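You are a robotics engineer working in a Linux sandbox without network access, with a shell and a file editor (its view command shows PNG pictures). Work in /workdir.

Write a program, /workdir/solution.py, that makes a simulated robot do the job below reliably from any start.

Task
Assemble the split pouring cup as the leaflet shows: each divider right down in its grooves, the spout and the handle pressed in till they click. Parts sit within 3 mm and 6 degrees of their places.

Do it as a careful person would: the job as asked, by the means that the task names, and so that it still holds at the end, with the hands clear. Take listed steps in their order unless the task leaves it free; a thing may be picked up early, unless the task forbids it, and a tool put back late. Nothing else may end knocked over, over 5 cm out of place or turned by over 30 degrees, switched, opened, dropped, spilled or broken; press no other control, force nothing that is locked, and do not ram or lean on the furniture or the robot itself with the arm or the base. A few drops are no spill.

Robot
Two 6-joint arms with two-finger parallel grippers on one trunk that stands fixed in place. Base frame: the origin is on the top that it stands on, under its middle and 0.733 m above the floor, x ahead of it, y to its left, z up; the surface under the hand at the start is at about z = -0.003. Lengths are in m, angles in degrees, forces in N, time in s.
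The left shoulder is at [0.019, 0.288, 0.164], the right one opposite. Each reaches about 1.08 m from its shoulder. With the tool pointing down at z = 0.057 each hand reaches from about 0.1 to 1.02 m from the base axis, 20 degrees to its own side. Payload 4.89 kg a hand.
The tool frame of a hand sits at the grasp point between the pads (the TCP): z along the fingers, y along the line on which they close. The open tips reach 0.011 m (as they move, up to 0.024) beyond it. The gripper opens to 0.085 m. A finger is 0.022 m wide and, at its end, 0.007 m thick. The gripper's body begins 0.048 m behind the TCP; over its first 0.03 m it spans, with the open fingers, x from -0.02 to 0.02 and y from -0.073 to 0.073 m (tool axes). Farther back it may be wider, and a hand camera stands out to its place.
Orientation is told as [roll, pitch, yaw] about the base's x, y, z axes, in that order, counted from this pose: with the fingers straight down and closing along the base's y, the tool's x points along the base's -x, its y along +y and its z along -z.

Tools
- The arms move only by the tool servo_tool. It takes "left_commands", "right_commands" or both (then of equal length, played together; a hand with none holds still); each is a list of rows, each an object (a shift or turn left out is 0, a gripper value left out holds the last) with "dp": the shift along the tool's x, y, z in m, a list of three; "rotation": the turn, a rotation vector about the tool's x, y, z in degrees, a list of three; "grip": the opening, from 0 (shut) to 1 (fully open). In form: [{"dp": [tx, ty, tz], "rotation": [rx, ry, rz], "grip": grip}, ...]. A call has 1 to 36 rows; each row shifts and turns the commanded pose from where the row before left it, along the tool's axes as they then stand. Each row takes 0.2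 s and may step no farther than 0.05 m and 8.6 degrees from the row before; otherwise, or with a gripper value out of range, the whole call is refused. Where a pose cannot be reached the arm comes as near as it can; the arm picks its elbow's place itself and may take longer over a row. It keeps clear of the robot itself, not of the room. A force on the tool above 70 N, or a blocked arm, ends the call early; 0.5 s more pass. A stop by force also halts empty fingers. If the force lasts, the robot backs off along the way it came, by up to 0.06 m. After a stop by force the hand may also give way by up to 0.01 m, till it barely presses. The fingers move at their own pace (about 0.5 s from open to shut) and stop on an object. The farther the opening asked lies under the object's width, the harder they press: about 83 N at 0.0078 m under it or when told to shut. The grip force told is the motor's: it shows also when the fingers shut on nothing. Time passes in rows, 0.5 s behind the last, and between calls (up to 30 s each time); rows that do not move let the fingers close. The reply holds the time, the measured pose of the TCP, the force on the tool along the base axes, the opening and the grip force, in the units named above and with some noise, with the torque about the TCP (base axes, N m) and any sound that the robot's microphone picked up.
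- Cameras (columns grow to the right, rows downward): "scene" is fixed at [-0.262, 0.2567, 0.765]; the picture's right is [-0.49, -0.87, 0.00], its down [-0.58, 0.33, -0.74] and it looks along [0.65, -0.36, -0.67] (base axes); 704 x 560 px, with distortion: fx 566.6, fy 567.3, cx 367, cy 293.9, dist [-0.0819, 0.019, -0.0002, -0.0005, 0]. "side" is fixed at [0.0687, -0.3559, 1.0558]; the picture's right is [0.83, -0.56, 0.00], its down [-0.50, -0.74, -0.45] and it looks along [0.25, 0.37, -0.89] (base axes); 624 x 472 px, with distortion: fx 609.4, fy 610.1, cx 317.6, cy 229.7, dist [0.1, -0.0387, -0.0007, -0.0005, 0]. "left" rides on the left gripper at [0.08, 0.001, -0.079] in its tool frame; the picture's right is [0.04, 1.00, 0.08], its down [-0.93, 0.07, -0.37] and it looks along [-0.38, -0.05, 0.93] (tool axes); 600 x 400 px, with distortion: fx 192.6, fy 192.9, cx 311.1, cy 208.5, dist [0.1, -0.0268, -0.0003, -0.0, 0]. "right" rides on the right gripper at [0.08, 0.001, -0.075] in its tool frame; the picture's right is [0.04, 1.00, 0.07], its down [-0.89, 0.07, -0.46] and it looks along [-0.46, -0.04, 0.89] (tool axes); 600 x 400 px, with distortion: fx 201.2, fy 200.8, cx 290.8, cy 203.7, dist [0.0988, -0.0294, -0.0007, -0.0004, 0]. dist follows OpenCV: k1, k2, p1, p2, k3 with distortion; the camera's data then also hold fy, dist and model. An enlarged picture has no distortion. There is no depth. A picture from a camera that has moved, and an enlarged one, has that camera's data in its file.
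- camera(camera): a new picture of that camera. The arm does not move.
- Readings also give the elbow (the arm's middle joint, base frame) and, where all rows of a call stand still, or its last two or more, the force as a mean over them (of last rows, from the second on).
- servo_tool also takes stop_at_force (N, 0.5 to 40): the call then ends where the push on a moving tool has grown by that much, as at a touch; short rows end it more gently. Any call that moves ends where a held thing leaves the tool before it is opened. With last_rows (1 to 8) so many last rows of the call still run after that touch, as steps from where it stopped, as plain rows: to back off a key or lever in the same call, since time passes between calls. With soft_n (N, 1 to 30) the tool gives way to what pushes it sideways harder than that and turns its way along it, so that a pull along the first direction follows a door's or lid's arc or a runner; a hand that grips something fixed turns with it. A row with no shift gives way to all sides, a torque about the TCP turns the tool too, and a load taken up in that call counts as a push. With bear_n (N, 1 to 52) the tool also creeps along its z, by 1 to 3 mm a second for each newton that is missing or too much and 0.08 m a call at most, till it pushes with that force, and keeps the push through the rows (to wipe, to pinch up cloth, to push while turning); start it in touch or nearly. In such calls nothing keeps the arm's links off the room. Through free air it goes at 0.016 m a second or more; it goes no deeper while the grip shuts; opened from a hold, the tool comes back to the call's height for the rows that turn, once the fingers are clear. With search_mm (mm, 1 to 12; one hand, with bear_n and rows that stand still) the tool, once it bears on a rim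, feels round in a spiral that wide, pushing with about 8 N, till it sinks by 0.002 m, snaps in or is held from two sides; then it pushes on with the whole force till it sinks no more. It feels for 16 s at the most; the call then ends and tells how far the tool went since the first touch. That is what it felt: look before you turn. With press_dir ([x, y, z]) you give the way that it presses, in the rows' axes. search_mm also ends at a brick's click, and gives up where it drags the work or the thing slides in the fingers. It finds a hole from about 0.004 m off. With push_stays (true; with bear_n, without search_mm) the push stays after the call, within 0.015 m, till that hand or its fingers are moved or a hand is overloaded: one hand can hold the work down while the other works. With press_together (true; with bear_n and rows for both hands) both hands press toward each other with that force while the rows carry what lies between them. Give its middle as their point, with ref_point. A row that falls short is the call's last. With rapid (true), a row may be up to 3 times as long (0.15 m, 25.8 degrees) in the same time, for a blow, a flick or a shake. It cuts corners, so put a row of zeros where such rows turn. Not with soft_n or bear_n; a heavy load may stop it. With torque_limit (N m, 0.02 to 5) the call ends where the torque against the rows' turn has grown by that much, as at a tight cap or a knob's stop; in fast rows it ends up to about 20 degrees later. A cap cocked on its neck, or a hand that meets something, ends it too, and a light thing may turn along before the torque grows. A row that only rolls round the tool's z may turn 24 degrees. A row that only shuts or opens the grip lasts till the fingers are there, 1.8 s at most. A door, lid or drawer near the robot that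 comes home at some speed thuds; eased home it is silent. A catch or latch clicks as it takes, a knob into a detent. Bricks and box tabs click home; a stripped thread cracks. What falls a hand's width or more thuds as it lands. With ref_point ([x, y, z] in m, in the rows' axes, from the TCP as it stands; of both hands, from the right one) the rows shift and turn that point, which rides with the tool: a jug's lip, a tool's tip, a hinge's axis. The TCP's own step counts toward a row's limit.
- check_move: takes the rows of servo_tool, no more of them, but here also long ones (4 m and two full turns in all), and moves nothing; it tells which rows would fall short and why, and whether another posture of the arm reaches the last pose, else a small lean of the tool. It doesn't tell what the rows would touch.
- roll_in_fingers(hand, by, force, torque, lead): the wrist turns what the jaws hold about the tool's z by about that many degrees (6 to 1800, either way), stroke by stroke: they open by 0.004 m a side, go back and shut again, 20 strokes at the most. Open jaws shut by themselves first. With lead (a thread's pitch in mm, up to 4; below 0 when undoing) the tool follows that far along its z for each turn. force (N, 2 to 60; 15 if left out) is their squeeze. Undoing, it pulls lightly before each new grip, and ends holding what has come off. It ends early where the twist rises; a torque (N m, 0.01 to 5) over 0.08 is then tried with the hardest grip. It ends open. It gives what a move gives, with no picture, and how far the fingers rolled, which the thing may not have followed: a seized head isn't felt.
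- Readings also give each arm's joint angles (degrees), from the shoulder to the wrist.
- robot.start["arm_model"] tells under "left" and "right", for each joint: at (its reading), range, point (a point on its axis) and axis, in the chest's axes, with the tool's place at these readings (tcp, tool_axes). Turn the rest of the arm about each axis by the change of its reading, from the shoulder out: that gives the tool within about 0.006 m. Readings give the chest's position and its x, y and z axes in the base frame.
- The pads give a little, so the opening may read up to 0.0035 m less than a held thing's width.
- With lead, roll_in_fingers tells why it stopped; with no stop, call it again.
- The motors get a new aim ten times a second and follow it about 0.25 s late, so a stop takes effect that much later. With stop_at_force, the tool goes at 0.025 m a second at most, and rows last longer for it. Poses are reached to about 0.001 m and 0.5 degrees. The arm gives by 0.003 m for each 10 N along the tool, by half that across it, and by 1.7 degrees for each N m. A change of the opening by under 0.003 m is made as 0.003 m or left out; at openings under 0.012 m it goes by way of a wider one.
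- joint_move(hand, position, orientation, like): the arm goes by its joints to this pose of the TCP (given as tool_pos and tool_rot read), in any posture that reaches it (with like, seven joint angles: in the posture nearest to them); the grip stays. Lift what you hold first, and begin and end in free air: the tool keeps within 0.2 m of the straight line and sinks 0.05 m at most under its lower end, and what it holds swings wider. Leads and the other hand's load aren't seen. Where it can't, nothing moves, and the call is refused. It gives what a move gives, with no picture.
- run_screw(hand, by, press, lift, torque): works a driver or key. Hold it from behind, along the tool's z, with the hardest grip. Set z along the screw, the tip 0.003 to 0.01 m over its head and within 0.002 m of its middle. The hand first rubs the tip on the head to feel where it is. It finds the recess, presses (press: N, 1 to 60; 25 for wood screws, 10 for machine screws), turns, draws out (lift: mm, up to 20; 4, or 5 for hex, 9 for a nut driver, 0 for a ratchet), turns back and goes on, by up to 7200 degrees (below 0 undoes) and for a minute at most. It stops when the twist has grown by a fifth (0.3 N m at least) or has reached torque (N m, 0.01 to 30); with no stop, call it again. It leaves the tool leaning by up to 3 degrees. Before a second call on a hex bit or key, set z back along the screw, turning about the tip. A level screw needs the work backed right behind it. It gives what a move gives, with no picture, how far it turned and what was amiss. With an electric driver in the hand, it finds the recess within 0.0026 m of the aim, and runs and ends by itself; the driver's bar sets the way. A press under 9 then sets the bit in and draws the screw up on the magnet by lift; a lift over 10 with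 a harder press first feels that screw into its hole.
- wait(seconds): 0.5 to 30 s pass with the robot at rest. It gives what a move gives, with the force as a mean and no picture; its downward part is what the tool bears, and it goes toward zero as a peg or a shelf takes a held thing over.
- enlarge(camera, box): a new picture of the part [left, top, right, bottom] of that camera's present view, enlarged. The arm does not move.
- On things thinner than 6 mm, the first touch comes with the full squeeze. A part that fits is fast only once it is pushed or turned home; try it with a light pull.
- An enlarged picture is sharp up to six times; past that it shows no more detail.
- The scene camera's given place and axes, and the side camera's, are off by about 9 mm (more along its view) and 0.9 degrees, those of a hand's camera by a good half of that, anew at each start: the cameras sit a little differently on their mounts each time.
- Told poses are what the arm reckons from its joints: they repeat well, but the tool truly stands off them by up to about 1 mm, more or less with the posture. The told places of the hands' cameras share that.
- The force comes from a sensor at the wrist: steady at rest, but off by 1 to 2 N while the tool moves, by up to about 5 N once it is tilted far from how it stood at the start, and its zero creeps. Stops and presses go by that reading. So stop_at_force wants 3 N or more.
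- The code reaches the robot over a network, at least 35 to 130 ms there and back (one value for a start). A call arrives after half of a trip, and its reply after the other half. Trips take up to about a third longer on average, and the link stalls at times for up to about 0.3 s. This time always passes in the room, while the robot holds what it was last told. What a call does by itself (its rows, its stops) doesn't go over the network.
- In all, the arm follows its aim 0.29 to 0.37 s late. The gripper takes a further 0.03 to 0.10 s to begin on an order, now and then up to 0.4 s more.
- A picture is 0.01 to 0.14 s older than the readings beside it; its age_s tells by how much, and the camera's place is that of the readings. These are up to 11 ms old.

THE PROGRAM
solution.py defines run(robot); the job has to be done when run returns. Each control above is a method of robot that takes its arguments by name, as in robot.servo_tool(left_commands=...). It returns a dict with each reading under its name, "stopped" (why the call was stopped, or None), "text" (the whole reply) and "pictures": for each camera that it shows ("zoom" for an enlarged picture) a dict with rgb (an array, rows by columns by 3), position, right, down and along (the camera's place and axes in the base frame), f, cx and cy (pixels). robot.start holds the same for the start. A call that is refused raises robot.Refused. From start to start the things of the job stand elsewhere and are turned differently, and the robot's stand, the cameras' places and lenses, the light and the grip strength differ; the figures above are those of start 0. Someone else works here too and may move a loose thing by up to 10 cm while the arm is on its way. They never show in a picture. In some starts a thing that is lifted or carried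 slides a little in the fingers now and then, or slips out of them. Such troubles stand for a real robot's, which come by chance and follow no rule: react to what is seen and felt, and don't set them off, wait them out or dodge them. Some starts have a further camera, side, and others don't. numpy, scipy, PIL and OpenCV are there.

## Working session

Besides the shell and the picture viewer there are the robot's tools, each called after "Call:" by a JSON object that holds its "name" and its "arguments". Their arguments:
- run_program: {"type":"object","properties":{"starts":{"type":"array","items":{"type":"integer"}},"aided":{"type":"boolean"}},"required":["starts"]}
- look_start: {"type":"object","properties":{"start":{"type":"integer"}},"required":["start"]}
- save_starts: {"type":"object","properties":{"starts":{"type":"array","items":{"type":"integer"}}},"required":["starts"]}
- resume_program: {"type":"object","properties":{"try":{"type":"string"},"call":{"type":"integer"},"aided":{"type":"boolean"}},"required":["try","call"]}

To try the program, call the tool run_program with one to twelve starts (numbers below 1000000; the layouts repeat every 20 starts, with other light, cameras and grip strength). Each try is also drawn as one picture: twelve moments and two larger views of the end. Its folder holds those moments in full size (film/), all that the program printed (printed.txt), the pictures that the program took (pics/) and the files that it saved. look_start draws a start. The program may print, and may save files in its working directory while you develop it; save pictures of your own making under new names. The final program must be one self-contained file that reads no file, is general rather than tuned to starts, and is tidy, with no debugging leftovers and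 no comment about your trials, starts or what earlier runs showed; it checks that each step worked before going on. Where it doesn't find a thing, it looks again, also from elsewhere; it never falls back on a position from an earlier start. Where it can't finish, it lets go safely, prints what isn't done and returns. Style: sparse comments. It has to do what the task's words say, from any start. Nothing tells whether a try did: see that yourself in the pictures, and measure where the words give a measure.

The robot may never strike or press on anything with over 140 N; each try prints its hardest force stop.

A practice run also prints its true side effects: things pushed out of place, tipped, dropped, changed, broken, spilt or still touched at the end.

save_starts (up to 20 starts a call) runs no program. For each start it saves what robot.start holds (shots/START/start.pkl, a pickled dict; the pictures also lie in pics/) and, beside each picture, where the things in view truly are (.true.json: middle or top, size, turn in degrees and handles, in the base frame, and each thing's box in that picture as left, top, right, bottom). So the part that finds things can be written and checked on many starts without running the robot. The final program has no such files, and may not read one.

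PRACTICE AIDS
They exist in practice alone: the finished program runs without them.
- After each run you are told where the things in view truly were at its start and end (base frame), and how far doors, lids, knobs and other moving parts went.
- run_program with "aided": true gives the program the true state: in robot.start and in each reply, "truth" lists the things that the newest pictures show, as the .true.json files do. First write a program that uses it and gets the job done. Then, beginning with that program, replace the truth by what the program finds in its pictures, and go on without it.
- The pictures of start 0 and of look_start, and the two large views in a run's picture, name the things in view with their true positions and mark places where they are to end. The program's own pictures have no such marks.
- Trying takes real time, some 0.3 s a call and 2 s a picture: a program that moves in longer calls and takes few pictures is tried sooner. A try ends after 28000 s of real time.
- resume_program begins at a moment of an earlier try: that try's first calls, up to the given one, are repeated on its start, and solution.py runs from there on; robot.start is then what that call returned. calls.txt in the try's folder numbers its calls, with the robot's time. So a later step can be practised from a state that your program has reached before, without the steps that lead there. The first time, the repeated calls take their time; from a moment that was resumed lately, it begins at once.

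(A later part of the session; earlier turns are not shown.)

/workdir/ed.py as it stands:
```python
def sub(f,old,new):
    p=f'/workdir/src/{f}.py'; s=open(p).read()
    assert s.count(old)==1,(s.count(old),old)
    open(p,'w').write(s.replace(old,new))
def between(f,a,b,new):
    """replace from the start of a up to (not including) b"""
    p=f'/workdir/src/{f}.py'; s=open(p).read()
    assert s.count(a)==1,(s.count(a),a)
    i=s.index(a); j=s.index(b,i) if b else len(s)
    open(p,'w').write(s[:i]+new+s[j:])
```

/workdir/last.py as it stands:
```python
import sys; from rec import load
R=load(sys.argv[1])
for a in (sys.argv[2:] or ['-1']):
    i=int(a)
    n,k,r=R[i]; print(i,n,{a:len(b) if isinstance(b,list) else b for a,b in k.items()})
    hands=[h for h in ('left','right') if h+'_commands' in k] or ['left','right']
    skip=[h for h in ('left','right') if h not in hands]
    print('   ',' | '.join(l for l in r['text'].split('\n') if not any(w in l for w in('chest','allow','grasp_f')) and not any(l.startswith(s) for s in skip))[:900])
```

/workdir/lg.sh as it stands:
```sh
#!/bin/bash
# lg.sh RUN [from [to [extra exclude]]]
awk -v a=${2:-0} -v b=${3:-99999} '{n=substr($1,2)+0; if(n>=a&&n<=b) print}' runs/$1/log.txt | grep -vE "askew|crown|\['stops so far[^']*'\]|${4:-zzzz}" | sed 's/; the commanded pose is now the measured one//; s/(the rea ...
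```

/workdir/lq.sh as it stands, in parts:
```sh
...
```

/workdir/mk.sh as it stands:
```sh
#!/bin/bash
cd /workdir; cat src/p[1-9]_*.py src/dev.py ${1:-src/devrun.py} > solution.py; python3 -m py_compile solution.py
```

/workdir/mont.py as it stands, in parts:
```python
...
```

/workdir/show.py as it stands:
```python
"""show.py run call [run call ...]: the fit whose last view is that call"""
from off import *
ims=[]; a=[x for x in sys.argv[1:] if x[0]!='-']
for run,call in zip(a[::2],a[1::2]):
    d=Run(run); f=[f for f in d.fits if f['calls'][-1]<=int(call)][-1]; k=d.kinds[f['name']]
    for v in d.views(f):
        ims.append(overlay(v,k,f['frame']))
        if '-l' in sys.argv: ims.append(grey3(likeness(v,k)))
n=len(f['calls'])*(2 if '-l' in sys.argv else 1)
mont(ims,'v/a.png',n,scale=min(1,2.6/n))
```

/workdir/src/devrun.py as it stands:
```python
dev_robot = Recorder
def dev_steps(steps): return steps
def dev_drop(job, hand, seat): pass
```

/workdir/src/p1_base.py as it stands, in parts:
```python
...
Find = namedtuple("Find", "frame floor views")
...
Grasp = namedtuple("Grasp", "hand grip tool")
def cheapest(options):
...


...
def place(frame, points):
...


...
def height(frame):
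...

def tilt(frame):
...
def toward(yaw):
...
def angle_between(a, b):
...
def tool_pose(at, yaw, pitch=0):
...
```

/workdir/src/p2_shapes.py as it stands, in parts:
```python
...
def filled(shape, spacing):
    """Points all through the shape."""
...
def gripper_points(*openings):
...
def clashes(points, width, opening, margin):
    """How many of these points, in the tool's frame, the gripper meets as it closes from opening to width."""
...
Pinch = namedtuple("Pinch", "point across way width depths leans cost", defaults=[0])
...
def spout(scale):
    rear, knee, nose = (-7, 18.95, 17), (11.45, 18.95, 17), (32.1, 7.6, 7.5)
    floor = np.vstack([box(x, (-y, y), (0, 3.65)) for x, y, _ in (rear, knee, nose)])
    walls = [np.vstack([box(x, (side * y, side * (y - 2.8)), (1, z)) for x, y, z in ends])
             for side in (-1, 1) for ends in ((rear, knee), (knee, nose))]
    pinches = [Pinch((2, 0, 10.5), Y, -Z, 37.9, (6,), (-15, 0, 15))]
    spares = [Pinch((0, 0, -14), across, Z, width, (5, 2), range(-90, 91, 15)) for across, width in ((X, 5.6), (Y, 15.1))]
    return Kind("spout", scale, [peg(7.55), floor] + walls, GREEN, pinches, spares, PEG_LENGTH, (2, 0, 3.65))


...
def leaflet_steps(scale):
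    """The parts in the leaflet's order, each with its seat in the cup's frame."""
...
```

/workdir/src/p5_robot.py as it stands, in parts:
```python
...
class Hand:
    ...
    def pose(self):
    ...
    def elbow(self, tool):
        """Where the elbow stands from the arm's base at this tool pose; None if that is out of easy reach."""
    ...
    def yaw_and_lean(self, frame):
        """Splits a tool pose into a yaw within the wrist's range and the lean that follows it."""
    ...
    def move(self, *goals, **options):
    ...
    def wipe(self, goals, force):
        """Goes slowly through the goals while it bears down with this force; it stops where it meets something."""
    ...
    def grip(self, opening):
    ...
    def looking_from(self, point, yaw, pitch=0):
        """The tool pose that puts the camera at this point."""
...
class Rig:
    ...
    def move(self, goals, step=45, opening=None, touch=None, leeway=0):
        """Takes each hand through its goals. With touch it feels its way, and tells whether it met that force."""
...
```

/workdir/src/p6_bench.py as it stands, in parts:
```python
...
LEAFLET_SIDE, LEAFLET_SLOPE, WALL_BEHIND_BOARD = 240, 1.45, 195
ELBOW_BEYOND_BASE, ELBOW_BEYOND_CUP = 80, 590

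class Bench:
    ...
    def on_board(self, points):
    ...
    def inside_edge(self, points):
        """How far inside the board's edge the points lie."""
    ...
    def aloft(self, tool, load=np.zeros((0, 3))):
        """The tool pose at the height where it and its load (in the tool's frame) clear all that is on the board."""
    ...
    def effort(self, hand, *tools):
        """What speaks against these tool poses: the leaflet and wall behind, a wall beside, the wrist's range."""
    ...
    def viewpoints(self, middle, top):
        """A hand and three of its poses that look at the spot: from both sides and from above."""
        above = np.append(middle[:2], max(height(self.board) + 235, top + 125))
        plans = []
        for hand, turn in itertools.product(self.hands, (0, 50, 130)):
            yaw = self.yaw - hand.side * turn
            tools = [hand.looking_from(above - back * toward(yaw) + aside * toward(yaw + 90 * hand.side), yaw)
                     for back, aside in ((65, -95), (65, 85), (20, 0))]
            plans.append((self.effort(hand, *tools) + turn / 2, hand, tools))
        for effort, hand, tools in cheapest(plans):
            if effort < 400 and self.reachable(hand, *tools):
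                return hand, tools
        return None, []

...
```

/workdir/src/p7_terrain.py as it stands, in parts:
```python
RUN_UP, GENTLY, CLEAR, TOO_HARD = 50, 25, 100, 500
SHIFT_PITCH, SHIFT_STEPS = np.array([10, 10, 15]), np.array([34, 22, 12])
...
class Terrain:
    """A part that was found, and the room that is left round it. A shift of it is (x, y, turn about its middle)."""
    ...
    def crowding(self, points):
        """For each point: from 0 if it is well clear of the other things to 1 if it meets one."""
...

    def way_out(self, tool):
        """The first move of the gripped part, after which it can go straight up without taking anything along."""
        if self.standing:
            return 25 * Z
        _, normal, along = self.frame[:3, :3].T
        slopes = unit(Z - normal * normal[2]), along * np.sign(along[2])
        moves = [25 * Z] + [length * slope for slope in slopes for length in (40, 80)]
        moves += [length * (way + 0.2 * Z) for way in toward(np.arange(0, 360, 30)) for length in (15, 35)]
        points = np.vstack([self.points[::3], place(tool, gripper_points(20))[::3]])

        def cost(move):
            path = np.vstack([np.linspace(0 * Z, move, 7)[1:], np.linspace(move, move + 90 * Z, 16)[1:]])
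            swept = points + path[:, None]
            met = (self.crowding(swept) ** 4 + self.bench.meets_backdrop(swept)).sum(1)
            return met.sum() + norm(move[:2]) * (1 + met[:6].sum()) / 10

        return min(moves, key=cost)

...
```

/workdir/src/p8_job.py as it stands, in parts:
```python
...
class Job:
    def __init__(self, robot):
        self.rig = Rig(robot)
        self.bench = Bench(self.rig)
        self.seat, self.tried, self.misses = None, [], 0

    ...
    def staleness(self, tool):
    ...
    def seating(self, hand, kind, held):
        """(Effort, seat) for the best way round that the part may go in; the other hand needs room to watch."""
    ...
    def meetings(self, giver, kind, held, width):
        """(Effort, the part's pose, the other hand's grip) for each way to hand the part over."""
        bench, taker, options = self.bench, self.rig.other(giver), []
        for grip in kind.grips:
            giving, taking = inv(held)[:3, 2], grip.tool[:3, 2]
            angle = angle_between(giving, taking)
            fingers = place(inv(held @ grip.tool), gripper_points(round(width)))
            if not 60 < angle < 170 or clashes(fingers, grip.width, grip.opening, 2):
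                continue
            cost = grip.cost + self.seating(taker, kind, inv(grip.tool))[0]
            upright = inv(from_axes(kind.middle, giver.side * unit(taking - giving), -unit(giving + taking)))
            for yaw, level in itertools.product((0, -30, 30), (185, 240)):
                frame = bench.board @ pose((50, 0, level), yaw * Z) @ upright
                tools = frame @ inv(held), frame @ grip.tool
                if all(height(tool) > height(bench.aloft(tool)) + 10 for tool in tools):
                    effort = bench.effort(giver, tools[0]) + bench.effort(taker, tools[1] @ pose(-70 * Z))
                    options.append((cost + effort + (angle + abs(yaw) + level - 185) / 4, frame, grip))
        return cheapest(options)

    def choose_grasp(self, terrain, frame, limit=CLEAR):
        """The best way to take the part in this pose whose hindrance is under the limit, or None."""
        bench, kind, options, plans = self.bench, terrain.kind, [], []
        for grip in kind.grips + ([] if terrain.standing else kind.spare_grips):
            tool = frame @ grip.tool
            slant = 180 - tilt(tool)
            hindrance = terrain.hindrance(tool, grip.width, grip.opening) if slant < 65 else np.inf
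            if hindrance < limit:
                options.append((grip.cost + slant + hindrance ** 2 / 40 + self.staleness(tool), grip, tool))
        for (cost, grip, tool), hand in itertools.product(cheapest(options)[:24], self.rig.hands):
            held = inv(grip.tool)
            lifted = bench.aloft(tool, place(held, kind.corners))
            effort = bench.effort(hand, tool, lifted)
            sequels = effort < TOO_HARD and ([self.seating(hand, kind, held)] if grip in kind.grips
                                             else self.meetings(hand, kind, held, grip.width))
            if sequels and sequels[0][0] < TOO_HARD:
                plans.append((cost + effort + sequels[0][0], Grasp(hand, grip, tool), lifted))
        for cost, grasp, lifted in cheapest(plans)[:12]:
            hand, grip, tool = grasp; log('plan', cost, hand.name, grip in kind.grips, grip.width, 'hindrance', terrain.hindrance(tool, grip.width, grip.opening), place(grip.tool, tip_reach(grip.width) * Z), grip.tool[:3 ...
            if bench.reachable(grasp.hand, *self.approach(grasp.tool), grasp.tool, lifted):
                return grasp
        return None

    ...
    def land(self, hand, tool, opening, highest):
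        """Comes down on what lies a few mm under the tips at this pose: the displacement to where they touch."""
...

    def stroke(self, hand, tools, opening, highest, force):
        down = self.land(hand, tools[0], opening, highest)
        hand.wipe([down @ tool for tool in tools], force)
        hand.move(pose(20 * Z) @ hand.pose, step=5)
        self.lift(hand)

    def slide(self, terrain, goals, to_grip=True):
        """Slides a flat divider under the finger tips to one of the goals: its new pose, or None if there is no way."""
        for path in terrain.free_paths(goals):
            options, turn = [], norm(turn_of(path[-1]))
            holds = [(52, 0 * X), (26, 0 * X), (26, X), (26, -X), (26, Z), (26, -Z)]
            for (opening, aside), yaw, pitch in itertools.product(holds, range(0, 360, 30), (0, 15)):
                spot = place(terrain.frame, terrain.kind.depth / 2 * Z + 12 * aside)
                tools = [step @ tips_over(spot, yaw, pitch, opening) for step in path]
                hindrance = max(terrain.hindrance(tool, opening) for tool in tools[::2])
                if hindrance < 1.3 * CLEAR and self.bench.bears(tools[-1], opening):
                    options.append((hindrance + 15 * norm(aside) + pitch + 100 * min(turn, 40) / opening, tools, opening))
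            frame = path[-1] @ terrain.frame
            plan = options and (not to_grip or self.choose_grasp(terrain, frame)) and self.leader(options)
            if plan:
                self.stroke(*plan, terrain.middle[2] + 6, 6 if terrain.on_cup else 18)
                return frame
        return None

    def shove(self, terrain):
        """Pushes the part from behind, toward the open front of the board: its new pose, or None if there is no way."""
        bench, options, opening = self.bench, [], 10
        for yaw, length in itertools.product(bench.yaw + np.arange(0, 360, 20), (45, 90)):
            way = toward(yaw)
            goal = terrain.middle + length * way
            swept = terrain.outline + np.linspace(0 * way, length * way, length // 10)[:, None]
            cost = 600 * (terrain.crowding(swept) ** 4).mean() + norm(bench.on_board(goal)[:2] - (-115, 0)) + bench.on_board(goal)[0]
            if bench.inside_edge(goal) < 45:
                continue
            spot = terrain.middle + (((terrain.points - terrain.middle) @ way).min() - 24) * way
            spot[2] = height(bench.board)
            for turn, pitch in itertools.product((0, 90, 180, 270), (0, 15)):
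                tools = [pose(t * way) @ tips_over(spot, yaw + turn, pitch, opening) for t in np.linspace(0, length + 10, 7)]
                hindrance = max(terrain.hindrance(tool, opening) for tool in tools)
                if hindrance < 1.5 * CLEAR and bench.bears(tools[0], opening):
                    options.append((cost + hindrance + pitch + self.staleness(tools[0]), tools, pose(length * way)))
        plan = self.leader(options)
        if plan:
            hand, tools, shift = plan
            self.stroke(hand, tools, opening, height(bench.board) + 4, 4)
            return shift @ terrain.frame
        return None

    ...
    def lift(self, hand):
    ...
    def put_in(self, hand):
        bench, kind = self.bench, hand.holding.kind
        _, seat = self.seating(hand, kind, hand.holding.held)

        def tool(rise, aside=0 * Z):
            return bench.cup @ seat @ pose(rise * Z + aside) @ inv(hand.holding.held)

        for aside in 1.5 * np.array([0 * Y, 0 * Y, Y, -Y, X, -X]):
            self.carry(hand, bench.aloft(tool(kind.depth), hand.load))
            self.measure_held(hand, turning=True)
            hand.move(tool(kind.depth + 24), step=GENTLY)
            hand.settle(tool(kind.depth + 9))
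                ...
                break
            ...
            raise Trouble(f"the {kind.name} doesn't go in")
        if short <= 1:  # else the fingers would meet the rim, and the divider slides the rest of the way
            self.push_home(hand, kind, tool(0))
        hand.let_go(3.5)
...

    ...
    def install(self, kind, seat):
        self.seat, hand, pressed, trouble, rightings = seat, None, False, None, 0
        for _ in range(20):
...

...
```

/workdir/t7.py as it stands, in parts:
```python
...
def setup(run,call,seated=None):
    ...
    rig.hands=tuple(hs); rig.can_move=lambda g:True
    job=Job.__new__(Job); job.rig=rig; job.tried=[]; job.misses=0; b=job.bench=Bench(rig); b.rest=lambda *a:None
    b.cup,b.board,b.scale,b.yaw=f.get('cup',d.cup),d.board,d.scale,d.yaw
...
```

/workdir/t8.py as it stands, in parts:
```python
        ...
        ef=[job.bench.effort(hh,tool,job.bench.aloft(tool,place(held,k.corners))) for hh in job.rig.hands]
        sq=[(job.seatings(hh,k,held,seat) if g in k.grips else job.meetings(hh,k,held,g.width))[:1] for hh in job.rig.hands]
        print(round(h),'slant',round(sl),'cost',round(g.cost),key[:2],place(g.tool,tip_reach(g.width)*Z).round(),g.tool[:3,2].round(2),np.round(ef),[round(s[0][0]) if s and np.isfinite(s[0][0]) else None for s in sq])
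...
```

```bash
cd /workdir && cat > t9.py <<'EOF'
from t7 import *
for run,call,spot in (('021_start100',357,(-119,210,44)),('021_start105',327,(-109,-201,39))):
    d,job,T,seat=setup(run,call); b=job.bench; middle=place(b.board,spot); top=middle[2]+30
    above = np.append(middle[:2], max(height(b.board) + 235, top + 125))
    for hand, turn in itertools.product(b.hands, (0, 50, 130)):
        yaw = b.yaw - hand.side * turn
        tools = [hand.looking_from(above - back * toward(yaw) + aside * toward(yaw + 90 * hand.side), yaw) for back, aside in ((65, -95), (65, 85), (20, 0))]
        print(hand.name,turn,[(round(min(b.effort(hand,t),9999)),t[:3,3].round().tolist(),None if hand.elbow(t) is None else hand.elbow(t).round().tolist()) for t in tools],b.on_board(hand.base).round())
EOF
python3 t9.py; ./lg.sh 021_start100 345 354
```

```text
left 0 [(42, [191.0, 34.0, 168.0], [-41.0, 53.0, 420.0]), (1436, [145.0, 208.0, 168.0], [-256.0, 162.0, 298.0]), (607, [210.0, 137.0, 168.0], [-139.0, 106.0, 388.0])] [-139.  520.  153.]
left 50 [(170, [109.0, 41.0, 168.0], [-45.0, 85.0, 414.0]), (796, [213.0, 187.0, 168.0], [-204.0, 109.0, 356.0]), (330, [200.0, 92.0, 168.0], [-90.0, 90.0, 406.0])] [-139.  520.  153.]
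left 130 [(1663, [65.0, 158.0, 168.0], [-134.0, 217.0, 340.0]), (88, [228.0, 80.0, 168.0], [-73.0, 68.0, 413.0]), (505, [131.0, 76.0, 168.0], [-75.0, 111.0, 403.0])] [-139.  520.  153.]
right 0 [(65, [149.0, 219.0, 168.0], [57.0, 157.0, 391.0]), (48, [195.0, 45.0, 168.0], [9.0, 14.0, 425.0]), (58, [217.0, 138.0, 168.0], [53.0, 95.0, 411.0])] [-349. -293.  153.]
right 50 [(60, [80.0, 180.0, 168.0], [32.0, 123.0, 406.0]), (55, [243.0, 103.0, 168.0], [46.0, 71.0, 417.0]), (61, [185.0, 180.0, 168.0], [57.0, 126.0, 402.0])] [-349. -293.  153.]
right 130 [(60, [89.0, 60.0, 168.0], [4.0, 12.0, 425.0]), (76, [194.0, 206.0, 168.0], [66.0, 149.0, 393.0]), (70, [108.0, 163.0, 168.0], [35.0, 108.0, 410.0])] [-349. -293.  153.]
left 0 [(66, [174.0, -231.0, 161.0], [67.0, -170.0, 384.0]), (50, [217.0, -56.0, 161.0], [21.0, -31.0, 423.0]), (60, [241.0, -150.0, 161.0], [65.0, -110.0, 405.0])] [-359.  308.  159.]
left 50 [(61, [102.0, -192.0, 161.0], [40.0, -136.0, 401.0]), (57, [264.0, -113.0, 161.0], [58.0, -85.0, 412.0]), (63, [207.0, -191.0, 161.0], [67.0, -139.0, 396.0])] [-359.  308.  159.]
left 130 [(61, [109.0, -68.0, 161.0], [10.0, -24.0, 424.0]), (77, [215.0, -213.0, 161.0], [76.0, -158.0, 387.0]), (71, [129.0, -171.0, 161.0], [42.0, -118.0, 406.0])] [-359.  308.  159.]
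right 0 [(42, [216.0, -43.0, 165.0], [-43.0, -48.0, 420.0]), (1103, [172.0, -218.0, 165.0], [-269.0, -130.0, 302.0]), (418, [236.0, -146.0, 165.0], [-139.0, -90.0, 391.0])] [-156. -507.  159.]
right 50 [(146, [133.0, -48.0, 165.0], [-52.0, -84.0, 413.0]), (535, [239.0, -194.0, 165.0], [-198.0, -88.0, 366.0]), (189, [225.0, -99.0, 165.0], [-90.0, -79.0, 408.0])] [-156. -507.  159.]
right 130 [(1609, [87.0, -165.0, 165.0], [-159.0, -209.0, 334.0]), (42, [249.0, -86.0, 165.0], [-71.0, -60.0, 415.0]), (444, [153.0, -83.0, 165.0], [-83.0, -107.0, 403.0])] [-156. -507.  159.]
[346] cup moved [0.62 0.17 0.31] [ 0. 0. -0.] 0.965
[346] seated spout left [0.87 1. ] d [0.1 0.5 0.2] r [0.9 0.8 0.3]
[346] lumps handle [(4209, -119, 211, 43), (453, 25, -252, 61), (222, 36, 158, -6), (116, 50, -222, -6), (44, 55, -22, 11)]
[348] >> None ['right hand would fall short: row 10, 11 (row 10: the arm would meet the other arm; short by 0.019 m and 4.0 degrees; another posture o
[349] >> None ['right hand would fall short: row 9 (row 9: the arm would meet the other arm; short by 0.032 m and 3.0 degrees; another posture of the 
[350] >> None ['right hand would fall short: row 12, 13, 14 (row 12: the arm would meet the other arm; short by 0.011 m and 0.0 degrees; no clear post
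```

```bash
cd /workdir && python3 - <<'EOF'
from ed import *
sub('p6_bench',"""        for hand, turn in itertools.product(self.hands, (0, 50, 130)):
            yaw = self.yaw - hand.side * turn
            tools = [hand.looking_from(above - back * toward(yaw) + aside * toward(yaw + 90 * hand.side), yaw)
                     for back, aside in ((65, -95), (65, 85), (20, 0))]
            plans.append((self.effort(hand, *tools) + turn / 2, hand, tools))
        for effort, hand, tools in cheapest(plans):
            if effort < 400 and""","""        for hand, turn, pitch in itertools.product(self.hands, (0, 50, 130), (0, 15, 30)):
            yaw = self.yaw - hand.side * turn
            tools = [hand.looking_from(place(pose(above, yaw * Z), (4 * pitch - back, hand.side * aside, pitch)), yaw, pitch)
                     for back, aside in ((65, -95), (65, 85), (20, 0))]
            plans.append((self.effort(hand, *tools) + turn / 2 + pitch, hand, tools))
        for effort, hand, tools in cheapest(plans):
            if effort < TOO_HARD and""")
sub('p6_bench',"ELBOW_BEYOND_BASE, ELBOW_BEYOND_CUP = 80, 590","ELBOW_BEYOND_BASE, ELBOW_BEYOND_CUP, TOO_HARD = 80, 590, 500")
sub('p7_terrain',"RUN_UP, GENTLY, CLEAR, TOO_HARD = 50, 25, 100, 500","RUN_UP, GENTLY, CLEAR = 50, 25, 100")
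EOF
./mk.sh; cat > t9.py <<'EOF'
from t7 import *
for run in ('021_start100','020_start15','021_start110'):
    d,job,T,seat=setup(run,100); b=job.bench; print(run)
    for x in (130,60,0,-60,-120,-180,-230):
        row=''; r2=''
        for y in range(440,-441,-55):
            m=place(b.board,(x,y,30)); h,tools=b.viewpoints(m,m[2]+30)
            row+=('--- ' if not h else f"{h.name[0]}{int(round(norm(h.yaw_and_lean(tools[0])[1]))):<2} ")
            es=[min(b.effort(hh,tool_pose(m,b.yaw+a)) for a in (0,90)) for hh in b.hands]
            r2+=('l' if es[0]<500 else '-')+('r' if es[1]<500 else '-')+' '
        print(f'{x:5}',row,'|',r2)
EOF
python3 t9.py;  ./lq.sh 021_start110 380 | grep -v seated | cut -c1-110 | head -70
```

```text
021_start100
  130 l0  l0  l0  l0  l0  l0  l0  l0  r0  r0  r0  r0  r0  r0  r0  r0  r0   | lr lr lr lr lr lr lr lr lr lr lr lr lr lr lr -r -r 
   60 l0  l0  l0  l0  l0  l0  l0  l0  r0  r0  r0  r0  r0  r0  r0  r0  r0   | -r -r -r lr lr lr lr lr lr lr lr lr lr lr lr -r -r 
    0 l0  l15 l15 l15 l15 l15 r0  r0  r0  r0  r0  r0  r0  r0  r0  r0  r0   | -r -r -r lr lr lr lr lr lr lr lr lr lr lr lr -r -r 
  -60 l15 l30 l30 l15 l15 r0  r0  r0  r0  r0  r0  r0  r0  r0  r0  r0  r0   | -r -r -r -r lr lr lr lr lr lr lr lr lr lr lr -r -r 
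 -120 l30 l30 l30 l30 r0  r0  r0  r0  r0  r0  r0  r0  r0  r0  r0  r0  r0   | -r -r -r -r lr lr lr lr lr lr lr l- l- l- l- -- -- 
 -180 l30 r0  r0  l30 r0  r0  r0  r0  r0  r0  r0  r0  r0  r0  r0  r0  r0   | -r -r -r -r lr lr lr lr lr lr l- l- l- l- l- -- -- 
 -230 r0  r0  r0  r0  r0  r0  r0  r0  r0  r0  r0  r0  r0  r0  r0  r0  r0   | -r -r -r -r lr lr lr lr lr l- l- l- l- l- l- -- -- 
020_start15
  130 l0  l0  l0  l0  l0  l0  l0  l0  l0  l0  r0  r0  r0  r0  r0  r0  r0   | l- l- l- lr lr lr lr lr lr lr lr lr lr lr lr lr l- 
   60 l0  l0  l0  l0  l0  l0  l0  l0  l0  l0  r0  r0  r0  r0  r0  r0  r0   | l- l- lr lr lr lr lr lr lr lr lr lr lr lr l- l- l- 
    0 l0  l0  l0  l0  l0  l0  l0  l0  l0  l0  r0  l0  r15 r15 r15 r15 r15  | l- l- lr lr lr lr lr lr lr lr lr lr lr lr l- l- l- 
  -60 l0  l0  l0  l0  l0  l0  l0  l0  l0  l0  l0  l0  l0  r15 r15 r30 r15  | l- l- -r -r -r lr lr lr lr lr lr lr lr l- l- l- l- 
 -120 l0  l0  l0  l0  l0  l0  l0  l0  l0  l0  l0  l0  l0  r30 r30 r30 r30  | -- -- -r -r -r -r -r lr lr lr lr lr lr l- l- l- l- 
 -180 l0  l0  l0  l0  l0  l0  l0  l0  l0  l0  l0  l0  l0  l0  l0  l0  l0   | -- -- -r -r -r -r -r -r lr lr lr lr lr l- l- l- l- 
 -230 l0  l0  l0  l0  l0  l0  l0  l0  l0  l0  l0  l0  l0  l0  l0  l0  l0   | -- -- -r -r -r -r -r -r lr lr lr lr lr lr l- l- l- 
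021_start110
  130 l0  l0  l0  l0  l0  l0  l0  l0  l0  l0  r0  r0  r0  r0  r0  r0  r0   | l- l- l- l- lr lr lr lr lr lr lr lr lr lr lr lr -r 
   60 l0  l0  l0  l0  l0  l0  l0  l0  l0  l0  r0  r0  r0  r0  r0  r0  r0   | l- l- l- lr lr lr lr lr lr lr lr lr lr lr lr lr lr 
    0 l0  l0  l0  l0  l0  l0  l0  l0  l0  l0  r0  r0  r0  r0  r0  r0  r0   | l- l- l- lr lr lr lr lr lr lr lr lr lr lr lr lr lr 
  -60 l0  l0  l0  l0  l0  l0  l0  l0  l0  l0  r0  r0  r0  r0  r0  r0  r0   | -- -- -r -r -r lr lr lr lr lr lr lr lr lr lr lr lr 
 -120 l0  l0  l0  l0  l0  l0  l0  l0  l0  l0  r0  r0  r0  r0  r0  r0  r0   | -- -- -r -r -r -r lr lr lr lr lr lr lr lr lr l- l- 
 -180 l0  l0  l0  l0  l0  l0  l0  l0  l0  l0  r0  r0  r0  r0  r0  r0  r0   | -- -- -r -r -r -r -r lr lr lr lr lr lr lr l- l- l- 
 -230 l0  l0  l0  l0  l0  l0  l0  l0  l0  l0  l0  l0  r0  r0  r15 r0  r0   | -- -r -r -r -r -r -r lr lr lr lr lr lr l- l- l- l- 
[382] touched True -7.111 10
[383] bearing [-0.2 -0.6 3.6] [ 0.03 0.1 -0.03]
[384] wiped stopped in row 7 (right hand): the force on the tool changed by as much as was asked; the commande
[401] find spout right [0. 0.] d [ 67. 17 -113] r [ -49 112 -128]
[403] find spout right [0. 0. 0.19] d [ -161 -581 -1116] r [-26. -27 -99]
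[408] find spout right [0.38 0.55] d [ -72 -181 10] r [ 16 16 -77]
[410] find spout right [0.94 0.95 0.97] d [ -65 -180 12] r [ 52 -14 -82]
[410] touch 119 right -5.613 (-5.6128404756556165, ([ 0., 0., -0.])) [ -73 -225 32. ] [ -55 -126 32. ]
[418] touched True -7.011 10
[419] bearing [-0.2 -0.8 3.3] [ 0.01 0.11 -0.01]
[420] wiped stopped in row 9 (right hand): the force on the tool changed by as much as was asked; the commande
[437] find spout right [0. 0.] d [ 71. -34 -29] r [ 41 -90 32]
[439] find spout right [0. 0. 0.] d [ -31 -489 -909. ] r [ 3.1 -82 103]
[444] find spout right [0.23 0.23] d [ -66 -165. 0.4] r [-42. 23 76]
[446] find spout right [0.96 0.96 0.95] d [ -65 -168 12] r [ 52 -10 -75]
[446] touch 103 right -5.613 (-5.6128404756556165, ([ 0., 0., -0.])) [ -73 -213 32. ] [ -56 -115 32. ]
[451] touched True -7.311 10
[452] bearing [-0.5 -1.3 3.7] [ 0.11 0.05 -0.02]
[453] wiped stopped in row 8 (right hand): the force on the tool changed by as much as was asked; the commande
[470] find spout left [0. 0.] d [ 57 -39 -5.3] r [ 65 83 118]
[472] find spout left [0. 0. 0.] d [ 1576. 698 -5870] r [94 47. 59]
[478] find spout right [0.3 0. ] d [ -71 -161 8.2] r [ 46 -17 -147]
[480] find spout right [0.88 0.96 0.97] d [ -61 -159 12] r [ 52 -14 -82. ]
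[480] touch 108 right -5.613 (-5.6128404756556165, ([ 0., 0., -0.])) [ -69 -204 32. ] [ -51 -106 32. ]
[487] touched True -7.211 10
[488] bearing [-0.9 -1. 3.5] [0.06 0. 0.01]
[489] wiped stopped in row 10 (right hand): the force on the tool changed by as much as was asked; the command
[506] find spout left [0. 0.] d [ 76 -33 -40] r [ 4.7 -1.2 85]
[508] find spout left [0. 0. 0.] d [ 384 147 -368] r [ -46 -28 -136]
[514] find spout right [0.35 0.4 ] d [ -57 -148 7.8] r [ 19 -0.7 -95]
[516] find spout right [0.83 0.95 0.91] d [ -53 -147 12] r [ 51 -20 -93]
[516] touch 164 right 34 (34, ([ 0., 0., -0.])) [ -31 -185 32. ] [-81 -98 32. ]
[521] touched True 17 10
[521] TROUBLE the finger tips didn't land where they should
[543] find spout right [0.28 0.38] d [ -61 -145. 10. ] r [ 21. 30 -79]
[545] find spout right [0.84 0.95 0.95] d [ -53 -147 12] r [ 52. -20 -93]
[545] touch 176 right 14 (14, ([0., 0., 0.])) [ -45 -192 32. ] [-62 -94 32. ]
[552] touched True -7.111 10
[553] bearing [-0.8 -1.1 3.3] [0.06 0.01 0.01]
[554] wiped stopped in row 5 (right hand): the force on the tool changed by as much as was asked; the commande
[571] find spout left [0. 0.] d [ 44 -37 -50] r [72 -0.4 18]
[573] find spout left [0. 0. 0.] d [ 56 -378 -622] r [ -61 29 -104]
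[579] find spout right [0.57 0.05] d [ -55 -151 10] r [ 5.2 -33 -102. ]
[581] find spout right [0.85 0.96 0.94] d [ -53 -145. 12] r [ 52. -20 -93]
[581] touch 189 right 94 (94, ([ 0., 0., -0.])) [ -11 -145 32. ] [-111 -145 32. ]
[585] touched True 18 10
[585] TROUBLE the finger tips didn't land where they should
[607] find spout right [0.73 0.32] d [ -59 -138 16. ] r [-46 39 47]
[609] find spout right [0.78 0.94 0.94] d [ -53 -145. 12] r [ 51 -19 -93]
[609] touch 198 right -5.613 (-5.6128404756556165, ([ 0., 0., -0.])) [ -61 -190 32. ] [-44 -92 32. ]
[615] touched True -7.211 10
[616] bearing [-0.3 -1.9 5.8] [0.16 0.17 0.02]
[617] wiped stopped in row 12 (right hand): the force on the tool changed by as much as was asked; the command
[634] find spout left [0. 0.] d [ 65 -66 -3. ] r [ 50 -96 -89]
[636] find spout left [0. 0. 0.] d [ 83 -74 14] r [ 76 -119 -64]
[642] find spout right [0.28 0. ] d [ -50 -118 2.2] r [ 52 17 -75]
[644] find spout right [0.88 0.97 0.96] d [ -53 -124 12] r [ 52 -16 -85]
[644] touch 36 right 94 (94, ([ 0., 0., -0.])) [ -13 -124 32. ] [-113 -124 32. ]
[649] touched True -7.111 10
[650] bearing [ 0.3 -1.1 3. ] [0.12 0.03 0. ]
[651] wiped None [ 2.8 -0.9 3.5] [ 1.98 -0.22 -0.2 ] [ 0.19 0.04 -0.04]
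[652] wiped None [ 2.9 -2. 3.1] [-1.02 -0.12 0. ] [ 0.2 0.08 -0.02]
[669] find spout right [0.94 0.93] d [-147 -120 12] r [ 51 -21 -94]
[671] find spout right [0.88 1. 0.98] d [-147 -120. 12] r [ 52 -20 -94]
[671] touch -47 right -5.613 (-5.6128404756556165, ([ 0., 0., -0.])) [-155 -165 32. ] [-138 -67 32. ]
[679] touched True -7.211 10
[680] bearing [-0.2 -1.5 3.6] [0.09 0.03 0. ]
[681] wiped stopped in row 4 (right hand): the force on the tool changed by as much as was asked; the commande
[698] find spout left [0. 0.] d [ 1.5 -1.9 -37] r [79 18 49]
[700] find spout left [0. 0. 0.] d [ 27 -4.8 -19] r [-14 9.6 29]
```

```bash
cd /workdir && python3 show.py 021_start110 410 021_start110 671; python3 last.py 021_start110 384 420 453 681 | cut -c1-330; sed -i 's/job.seatings(hh,k,held,seat)/[job.seating(hh,k,held)]/' t8.py; python3 t8.py 021_start110 671
```

```text
384 servo_tool {'right_commands': 36, 'bear_n': 4, 'stop_at_force': 9.0}
    time_s: 523.4 | right_tool_pos: [0.3353, -0.1255, 0.0378] | right_tool_rot: [-0.3, -0.5, -5.4] | right_force: [0.5, -0.6, 0.9] | right_wrist_torque: [0.15, 0.15, 0.0] | right_gripper_width: 0.0104 | right_joint angles: [27.8, 5.0, 0.0, 136.7, 142.1, 90.5, 33.2] | right_elbow: [0.0899, -0.3961, 0.5869] | stopped in row 7 (rig
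420 servo_tool {'right_commands': 36, 'bear_n': 4, 'stop_at_force': 9.0}
    time_s: 575.9 | right_tool_pos: [0.3354, -0.113, 0.0377] | right_tool_rot: [-0.4, 0.1, -5.4] | right_force: [0.3, 0.0, 0.7] | right_wrist_torque: [0.03, 0.11, -0.01] | right_gripper_width: 0.01 | right_joint angles: [29.3, 6.3, 0.0, 135.0, 141.0, 90.3, 34.8] | right_elbow: [0.0971, -0.391, 0.5861] | stopped in row 9 (right h
453 servo_tool {'right_commands': 36, 'bear_n': 4, 'stop_at_force': 9.0}
    time_s: 624.4 | right_tool_pos: [0.3326, -0.1039, 0.0377] | right_tool_rot: [0.0, 0.0, -5.9] | right_force: [0.5, 0.3, 0.8] | right_wrist_torque: [0.03, 0.07, 0.0] | right_gripper_width: 0.01 | right_joint angles: [30.5, 6.9, 0.0, 134.5, 141.3, 90.0, 36.4] | right_elbow: [0.1, -0.3882, 0.586] | stopped in row 8 (right hand):
681 servo_tool {'right_commands': 36, 'bear_n': 4, 'stop_at_force': 9.0}
    time_s: 983.0 | right_tool_pos: [0.2467, -0.0738, 0.0378] | right_tool_rot: [0.1, 0.2, -5.2] | right_force: [-0.1, -0.1, 1.0] | right_wrist_torque: [0.1, -0.04, 0.01] | right_gripper_width: 0.01 | right_joint angles: [41.6, 3.7, 0.0, 138.1, 141.8, 89.7, 46.8] | right_elbow: [0.076, -0.397, 0.588] | stopped in row 4 (right ha
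== 021_start110 671 spout slope 0 up [-0.37  0.66  0.65] [-148. -120.   13.]
```

View /workdir/v/a.png

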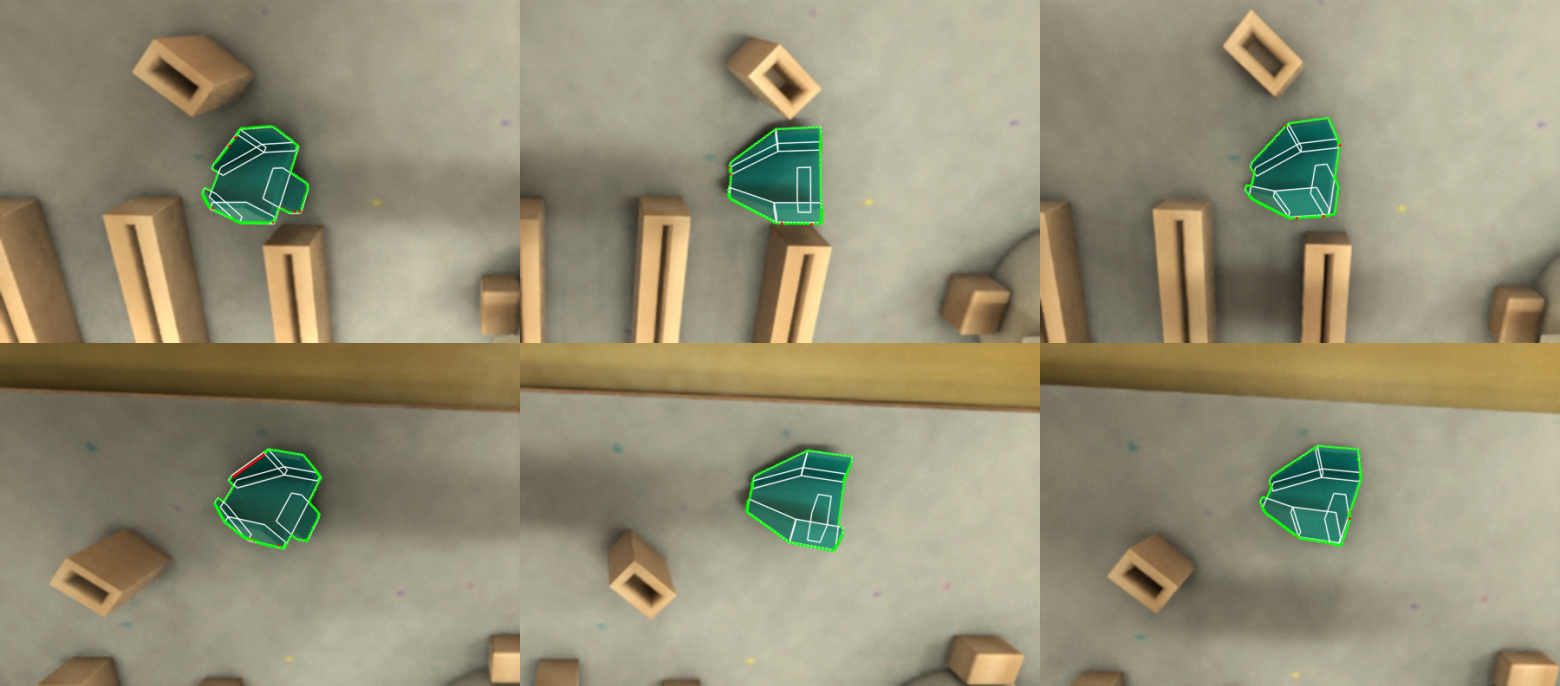

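```bash
cd /workdir && python3 - <<'EOF'
from ed import *
sub('p2_shapes',"""    pinches = [Pinch((2, 0, 10.5), Y, -Z, 37.9, (6,), (-15, 0, 15))]
""","""    pinches = [Pinch((2, 0, 10.5), Y, -Z, 37.9, (6,), (-15, 0, 15))]
    pinches += [Pinch((-1, side * 17.55, 12), Y, -Z, 2.8, (4,), (-15, 0, 15), 60) for side in (-1, 1)]
""")
sub('p8_job',"""        if short <= 1:  # else the fingers would meet the rim, and the divider slides the rest of the way
""","""        if short <= 1 and abs(inv(hand.holding.held)[1, 3]) < 6:  # other grips meet the rim or push askew
""")
between('p8_job',"    def stroke(","    def slide(","")
sub('p8_job',"""                self.stroke(*plan, terrain.middle[2] + 6, 6 if terrain.on_cup else 18)
""","""                hand, tools, opening = plan
                down = self.land(hand, tools[0], opening, terrain.middle[2] + 6)
                hand.wipe([down @ tool for tool in tools], 6 if terrain.on_cup else 18)
                self.lift(hand)
""")
sub('p8_job',"""            self.stroke(hand, tools, opening, height(bench.board) + 4, 4)
""","""            down = pose(1.2 * Z) @ self.land(hand, tools[0], opening, height(bench.board) + 4)
            hand.move(*(down @ tool for tool in tools), step=5, touch=8)
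            self.lift(hand)
""")
sub('p8_job',"options.append((cost + hindrance + pitch +","options.append((cost + hindrance ** 2 / 40 + pitch +")
EOF
./mk.sh; cat > t10.py <<'EOF'
from t7 import *
import off; off.log=lambda *a:None
d,job,T0,seat=setup('021_start110',671); b=job.bench
b.seated=[]
steps=leaflet_steps(b.scale)
for k,seat in (steps[0],steps[3],steps[5],steps[6]):
    job.seat=seat
    com=filled(k.shape,1).mean(0); H=ConvexHull(k.corners); seen=[]
    for simplex,eq in zip(H.simplices,H.equations):
        n=eq[:3]; p=com-(com@n+eq[3])*n
        if (H.equations[:,:3]@p+H.equations[:,3]).max()<0.3 and not any(angle_between(n,m)<4 for m in seen):
            seen.append(n)
            R=np.eye(4); R[:3,:3]=Rotation.align_vectors([-Z],[n])[0].as_matrix(); out=[]
            for yaw in range(0,360,45):
                f=pose(turn=yaw*Z)@R; pts=place(f,k.corners)
                f=pose(place(b.board,(-125,20,0))-np.append(pts.mean(0)[:2],pts[:,2].min()))@f
                T=Terrain(b,k,Find(f,0,T0.found.views)); T.__dict__['field']=T0.field
                g=job.choose_grasp(T,f)
                out.append('----' if not g else f"{'M' if g.grip in k.grips else 's'}{g.grip.width:.0f}/{180-tilt(g.tool):.0f}")
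            print(k.name,(-n).round(2),'h',round(-(com@n+eq[3]),1),*out)
EOF
python3 t10.py | grep -v ^plan
```

```text
Still running in the background as job /tmp/bash_jobs.1000/864ac8562f7a (pid 6062).
```

```bash
cd /workdir && cat /tmp/bash_jobs.1000/864ac8562f7a/stdout /tmp/bash_jobs.1000/864ac8562f7a/stderr; top -b -n1 | head -12; kill -- -$(cat /tmp/bash_jobs.1000/864ac8562f7a/pid); timeout 60 python3 -u -X faulthandler -c "
import faulthandler; faulthandler.dump_traceback_later(50)
exec(open('t10.py').read())" 2>&1 | grep -v ^plan | tail -30
```

```text
top - 02:23:07 up  4:50,  0 users,  load average: 1.00, 0.94, 0.82
Tasks: 84 total, 2 running, 82 sleep, 0 d-sleep, 0 stopped, 0 zombie
%Cpu(s): 51.2 us,  0.0 sy,  0.0 ni, 46.5 id,  0.0 wa,  0.0 hi,  0.0 si,  2.3 st 
MiB Mem :   3984.7 total,   3261.6 free,    699.9 used,    263.3 buff/cache     
MiB Swap:      0.0 total,      0.0 free,      0.0 used.   3284.9 avail Mem 

  PID USER      PR  NI    VIRT    RES    SHR S  %CPU  %MEM     TIME+ COMMAND
 6069 agent     20   0  876220 410720  57784 R 103.8  10.1   9:40.84 python3.13
 1245 root      20   0       0      0      0 I   4.9   0.0   1:04.51 kdamond.0
    1 root      10 -10   66232  14224  10124 S   0.0   0.3   1:35.00 process_a+
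    2 root      20   0       0      0      0 S   0.0   0.0   0:00.00 kthreadd
    3 root      20   0       0      0      0 S   0.0   0.0   0:00.00 pool_work+
Timeout (0:00:50)!
Thread 0x00007f7959ac0780 (most recent call first):
  File "<string>", line 47 in pose
  File "<string>", line 40 in meetings
  File "<string>", line 58 in choose_grasp
  File "<string>", line 18 in <module>
  File "<string>", line 3 in <module>
```

```bash
cd /workdir && python3 - <<'EOF'
from ed import *
sub('p8_job',"""            held = inv(grip.tool)
            lifted = bench.aloft(tool, place(held, kind.corners))
            effort = bench.effort(hand, tool, lifted)
            sequels = effort < TOO_HARD and ([self.seating(hand, kind, held)] if grip in kind.grips
                                             else self.meetings(hand, kind, held, grip.width))
            if sequels and sequels[0][0] < TOO_HARD:
                plans.append((cost + effort + sequels[0][0], Grasp(hand, grip, tool), lifted))
""","""            lifted = bench.aloft(tool, place(inv(grip.tool), kind.corners))
            effort = bench.effort(hand, tool, lifted)
            if effort < TOO_HARD and self.sequel(hand, kind, grip) < TOO_HARD:
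                plans.append((cost + effort + self.sequel(hand, kind, grip), Grasp(hand, grip, tool), lifted))
""")
sub('p8_job',"""    def choose_grasp(""","""    def sequel(self, hand, kind, grip):
        \"\"\"The effort of getting the part from this grip into its seat.\"\"\"
        if (hand, grip) not in self.sequels:
            held = inv(grip.tool)
            ways = [self.seating(hand, kind, held)] if grip in kind.grips else self.meetings(hand, kind, held, grip.width)
            self.sequels[hand, grip] = ways[0][0] if ways else np.inf
        return self.sequels[hand, grip]

    def choose_grasp(""")
sub('p8_job',"self.seat, self.tried, self.misses = None, [], 0","self.seat, self.sequels, self.tried, self.misses = None, {}, [], 0")
sub('p8_job',"        self.seat, hand, pressed, trouble, rightings = seat, None, False, None, 0","        self.seat, self.sequels = seat, {}\n        hand, pressed, trouble, rightings = None, False, None, 0")
sub('p8_job',"""            fingers = place(inv(held @ grip.tool), gripper_points(round(width)))
            if not 60 < angle < 170 or clashes(fingers, grip.width, grip.opening, 2):
                continue
            cost = grip.cost + self.seating(taker, kind, inv(grip.tool))[0]
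""","""            cost = grip.cost + self.sequel(taker, kind, grip)
            fingers = place(inv(held @ grip.tool), gripper_points(round(width)))
            if cost > TOO_HARD or not 60 < angle < 170 or clashes(fingers, grip.width, grip.opening, 2):
                continue
""")
s=open('t7.py').read().replace("job.tried=[];","job.tried=[]; job.sequels={};"); open('t7.py','w').write(s)
EOF
./mk.sh; timeout 500 python3 -u t10.py | grep -v ^plan
```

```text
wide divider [1. 0. 0.] h 48.0 s2/0 s2/0 s2/0 s2/0 s2/0 s2/0 s2/0 s2/0
wide divider [ 0.74 -0.    0.67] h 60.8 M2/48 M2/2 M2/2 M2/2 M2/2 M2/33 M2/33 M2/2
wide divider [-0. -0.  1.] h 41.0 M2/0 M2/0 M2/0 M2/0 M2/0 M2/0 M2/0 M2/0
wide divider [-1.  0. -0.] h 48.0 s2/0 s2/0 s2/0 s2/0 s2/0 s2/0 s2/0 s2/0
wide divider [-0.74  0.    0.67] h 60.8 M2/2 M2/33 M2/33 M2/2 M2/48 M2/2 M2/2 M2/2
wide divider [-0.  1.  0.] h 1.2 ---- ---- ---- ---- ---- ---- ---- ----
wide divider [-0.45  0.   -0.9 ] h 50.6 s2/1 s2/1 s2/1 s2/1 s2/1 s2/1 s2/1 s2/1
wide divider [ 0. -1.  0.] h 1.2 ---- ---- ---- ---- ---- ---- ---- ----
wide divider [ 0.45  0.   -0.9 ] h 50.6 s2/1 s2/1 s2/1 s2/1 s2/1 s2/1 s2/1 s2/1
wide divider [-0. -0. -1.] h 51.0 s2/25 s2/25 s2/0 s2/0 s2/25 s2/25 s2/0 s2/0
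narrow divider [1. 0. 0.] h 34.3 s2/0 s2/0 s2/0 s2/0 s2/0 s2/0 s2/0 s2/0
narrow divider [-0. -0.  1.] h 42.2 M2/0 M2/0 M2/0 M2/0 M2/0 M2/0 M2/0 M2/0
narrow divider [-1.  0. -0.] h 34.3 s2/0 s2/0 s2/0 s2/0 s2/0 s2/0 s2/0 s2/0
narrow divider [-0.  1.  0.] h 1.2 ---- ---- ---- ---- ---- ---- ---- ----
narrow divider [-0.62  0.   -0.78] h 45.9 s2/2 s2/27 s2/2 s2/2 s2/12 s2/2 s2/2 s2/2
narrow divider [ 0. -1.  0.] h 1.2 ---- ---- ---- ---- ---- ---- ---- ----
narrow divider [ 0.62  0.   -0.78] h 45.9 s2/12 s2/2 s2/2 s2/2 s2/2 s2/27 s2/2 s2/2
narrow divider [-0. -0. -1.] h 49.8 s2/25 s2/25 s2/0 s2/0 s2/25 s2/25 s2/0 s2/0
spout [-0.37  0.67  0.64] h 15.7 M3/50 M3/44 ---- M3/44 M3/50 M3/50 M3/44 M3/50
spout [-0.37 -0.67  0.64] h 15.7 M3/50 M3/50 M3/50 M3/50 M3/50 M3/50 ---- M3/44
spout [0.   0.83 0.56] h 17.3 M3/56 M3/58 ---- M3/58 M3/58 M3/56 M3/56 M3/56
spout [ 0.97 -0.    0.25] h 15.4 ---- ---- ---- ---- ---- ---- ---- ----
spout [1. 0. 0.] h 15.3 s15/0 s15/0 s15/0 s15/0 s15/0 s15/0 s15/0 s15/0
spout [ 0. -0. -1.] h 15.1 s15/15 s15/15 s6/15 s6/15 s15/15 s6/0 s6/0 s15/15
spout [0. 1. 0.] h 19.3 s6/0 s6/0 s6/0 s6/0 s6/0 s6/0 s6/0 s6/0
spout [-0.53  0.    0.85] h 14.8 M39/17 M39/17 M39/17 M39/17 M39/32 M39/17 M39/17 M39/17
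spout [-0.48  0.88  0.  ] h 18.6 s6/29 s6/29 s6/52 s6/29 s6/29 s6/29 s15/61 s6/52
spout [-1. -0. -0.] h 24.5 s15/0 s15/0 s15/0 s15/0 s15/0 s15/0 s15/0 s15/0
spout [-0.42 -0.   -0.91] h 15.1 s15/5 s15/5 s15/5 s15/5 s15/5 s15/5 s15/10 s15/10
spout [-0.48 -0.88  0.  ] h 18.6 s6/32 s15/61 s6/29 s6/32 s6/29 s6/29 s6/29 s6/29
spout [ 0. -1.  0.] h 19.3 s6/0 s6/0 s6/0 s6/0 s6/0 s6/0 s6/0 s6/0
spout [ 0.   -0.83  0.56] h 17.3 M3/56 M3/56 M3/56 M3/56 M3/56 M3/58 ---- M3/56
handle [0.99 0.   0.14] h 29.1 s15/7 s15/8 s15/8 s15/8 s15/7 s15/7 s15/8 s15/7
handle [-1. -0. -0.] h 14.8 s15/0 s15/0 s15/0 s15/0 s15/0 s15/0 s15/0 s15/0
handle [ 0.  0. -1.] h 22.2 s11/0 s11/0 s11/15 s11/15 s11/15 s11/15 s11/15 s11/0
handle [ 0.75 -0.    0.66] h 26.5 M15/34 M15/34 M15/34 s15/11 s15/11 s15/11 M15/49 M15/49
handle [-0. -1. -0.] h 7.6 s11/0 s11/0 s11/0 s11/0 s11/0 s11/0 s11/0 s11/0
handle [-0.  1.  0.] h 7.6 s11/0 s11/0 s11/0 s11/0 s11/0 s11/0 s11/0 s11/15
```

```bash
cd /workdir && python3 - <<'EOF'
from ed import *
sub('p2_shapes',"""    pinches = [Pinch((2, 0, 10.5), Y, -Z, 37.9, (6,), (-15, 0, 15))]
""","""    pinches = [Pinch((2, 0, 10.5), Y, -Z, 37.9, (6,), leans, cost) for leans, cost in (((-15, 0, 15), 0), ((30, 45), 40))]
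""")
sub('p7_terrain',"""    def way_out(""","""    def open_grips(self, frame, limit=CLEAR):
        \"\"\"(Cost, grip) for each grip on the part in this pose whose hindrance is under the limit.\"\"\"
        for grip in self.kind.grips + ([] if self.standing else self.kind.spare_grips):
            slant = 180 - tilt(frame @ grip.tool)
            hindrance = self.hindrance(frame @ grip.tool, grip.width, grip.opening) if slant < 65 else np.inf
            if hindrance < limit:
                yield grip.cost + slant + hindrance ** 2 / 40, grip

    def way_out(""")
between('p8_job',"    def choose_grasp(","            lifted = bench",'''    def choose_grasp(self, terrain, frame, limit=CLEAR):
        """The best way to take the part in this pose, or None."""
        bench, kind, plans = self.bench, terrain.kind, []
        options = [(cost + self.staleness(frame @ grip.tool), grip) for cost, grip in terrain.open_grips(frame, limit)]
        for (cost, grip), hand in itertools.product(cheapest(options)[:24], self.rig.hands):
            tool = frame @ grip.tool
''')
between('p8_job',"            way = toward(yaw)\n","            spot = terrain.middle + ((",'''            way = toward(yaw)
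            goal = terrain.middle + length * way
            if bench.inside_edge(goal) < 45:
                continue
            x, y, _ = bench.on_board(goal)
            swept = terrain.outline + np.linspace(0 * way, length * way, length // 10)[:, None]
            cost = 600 * (terrain.crowding(swept) ** 4).mean() + np.hypot(x + 115, y) + x
            if not terrain.kind.is_divider and not any(terrain.open_grips(pose(length * way) @ terrain.frame)):
                cost += 200
''')
EOF
./mk.sh; for s in 103 110 111; do ./lq.sh 021_start$s | grep -A8 "TROUBLE stopped" | grep -v seated | head -9; done
```

```text
(no output)
```

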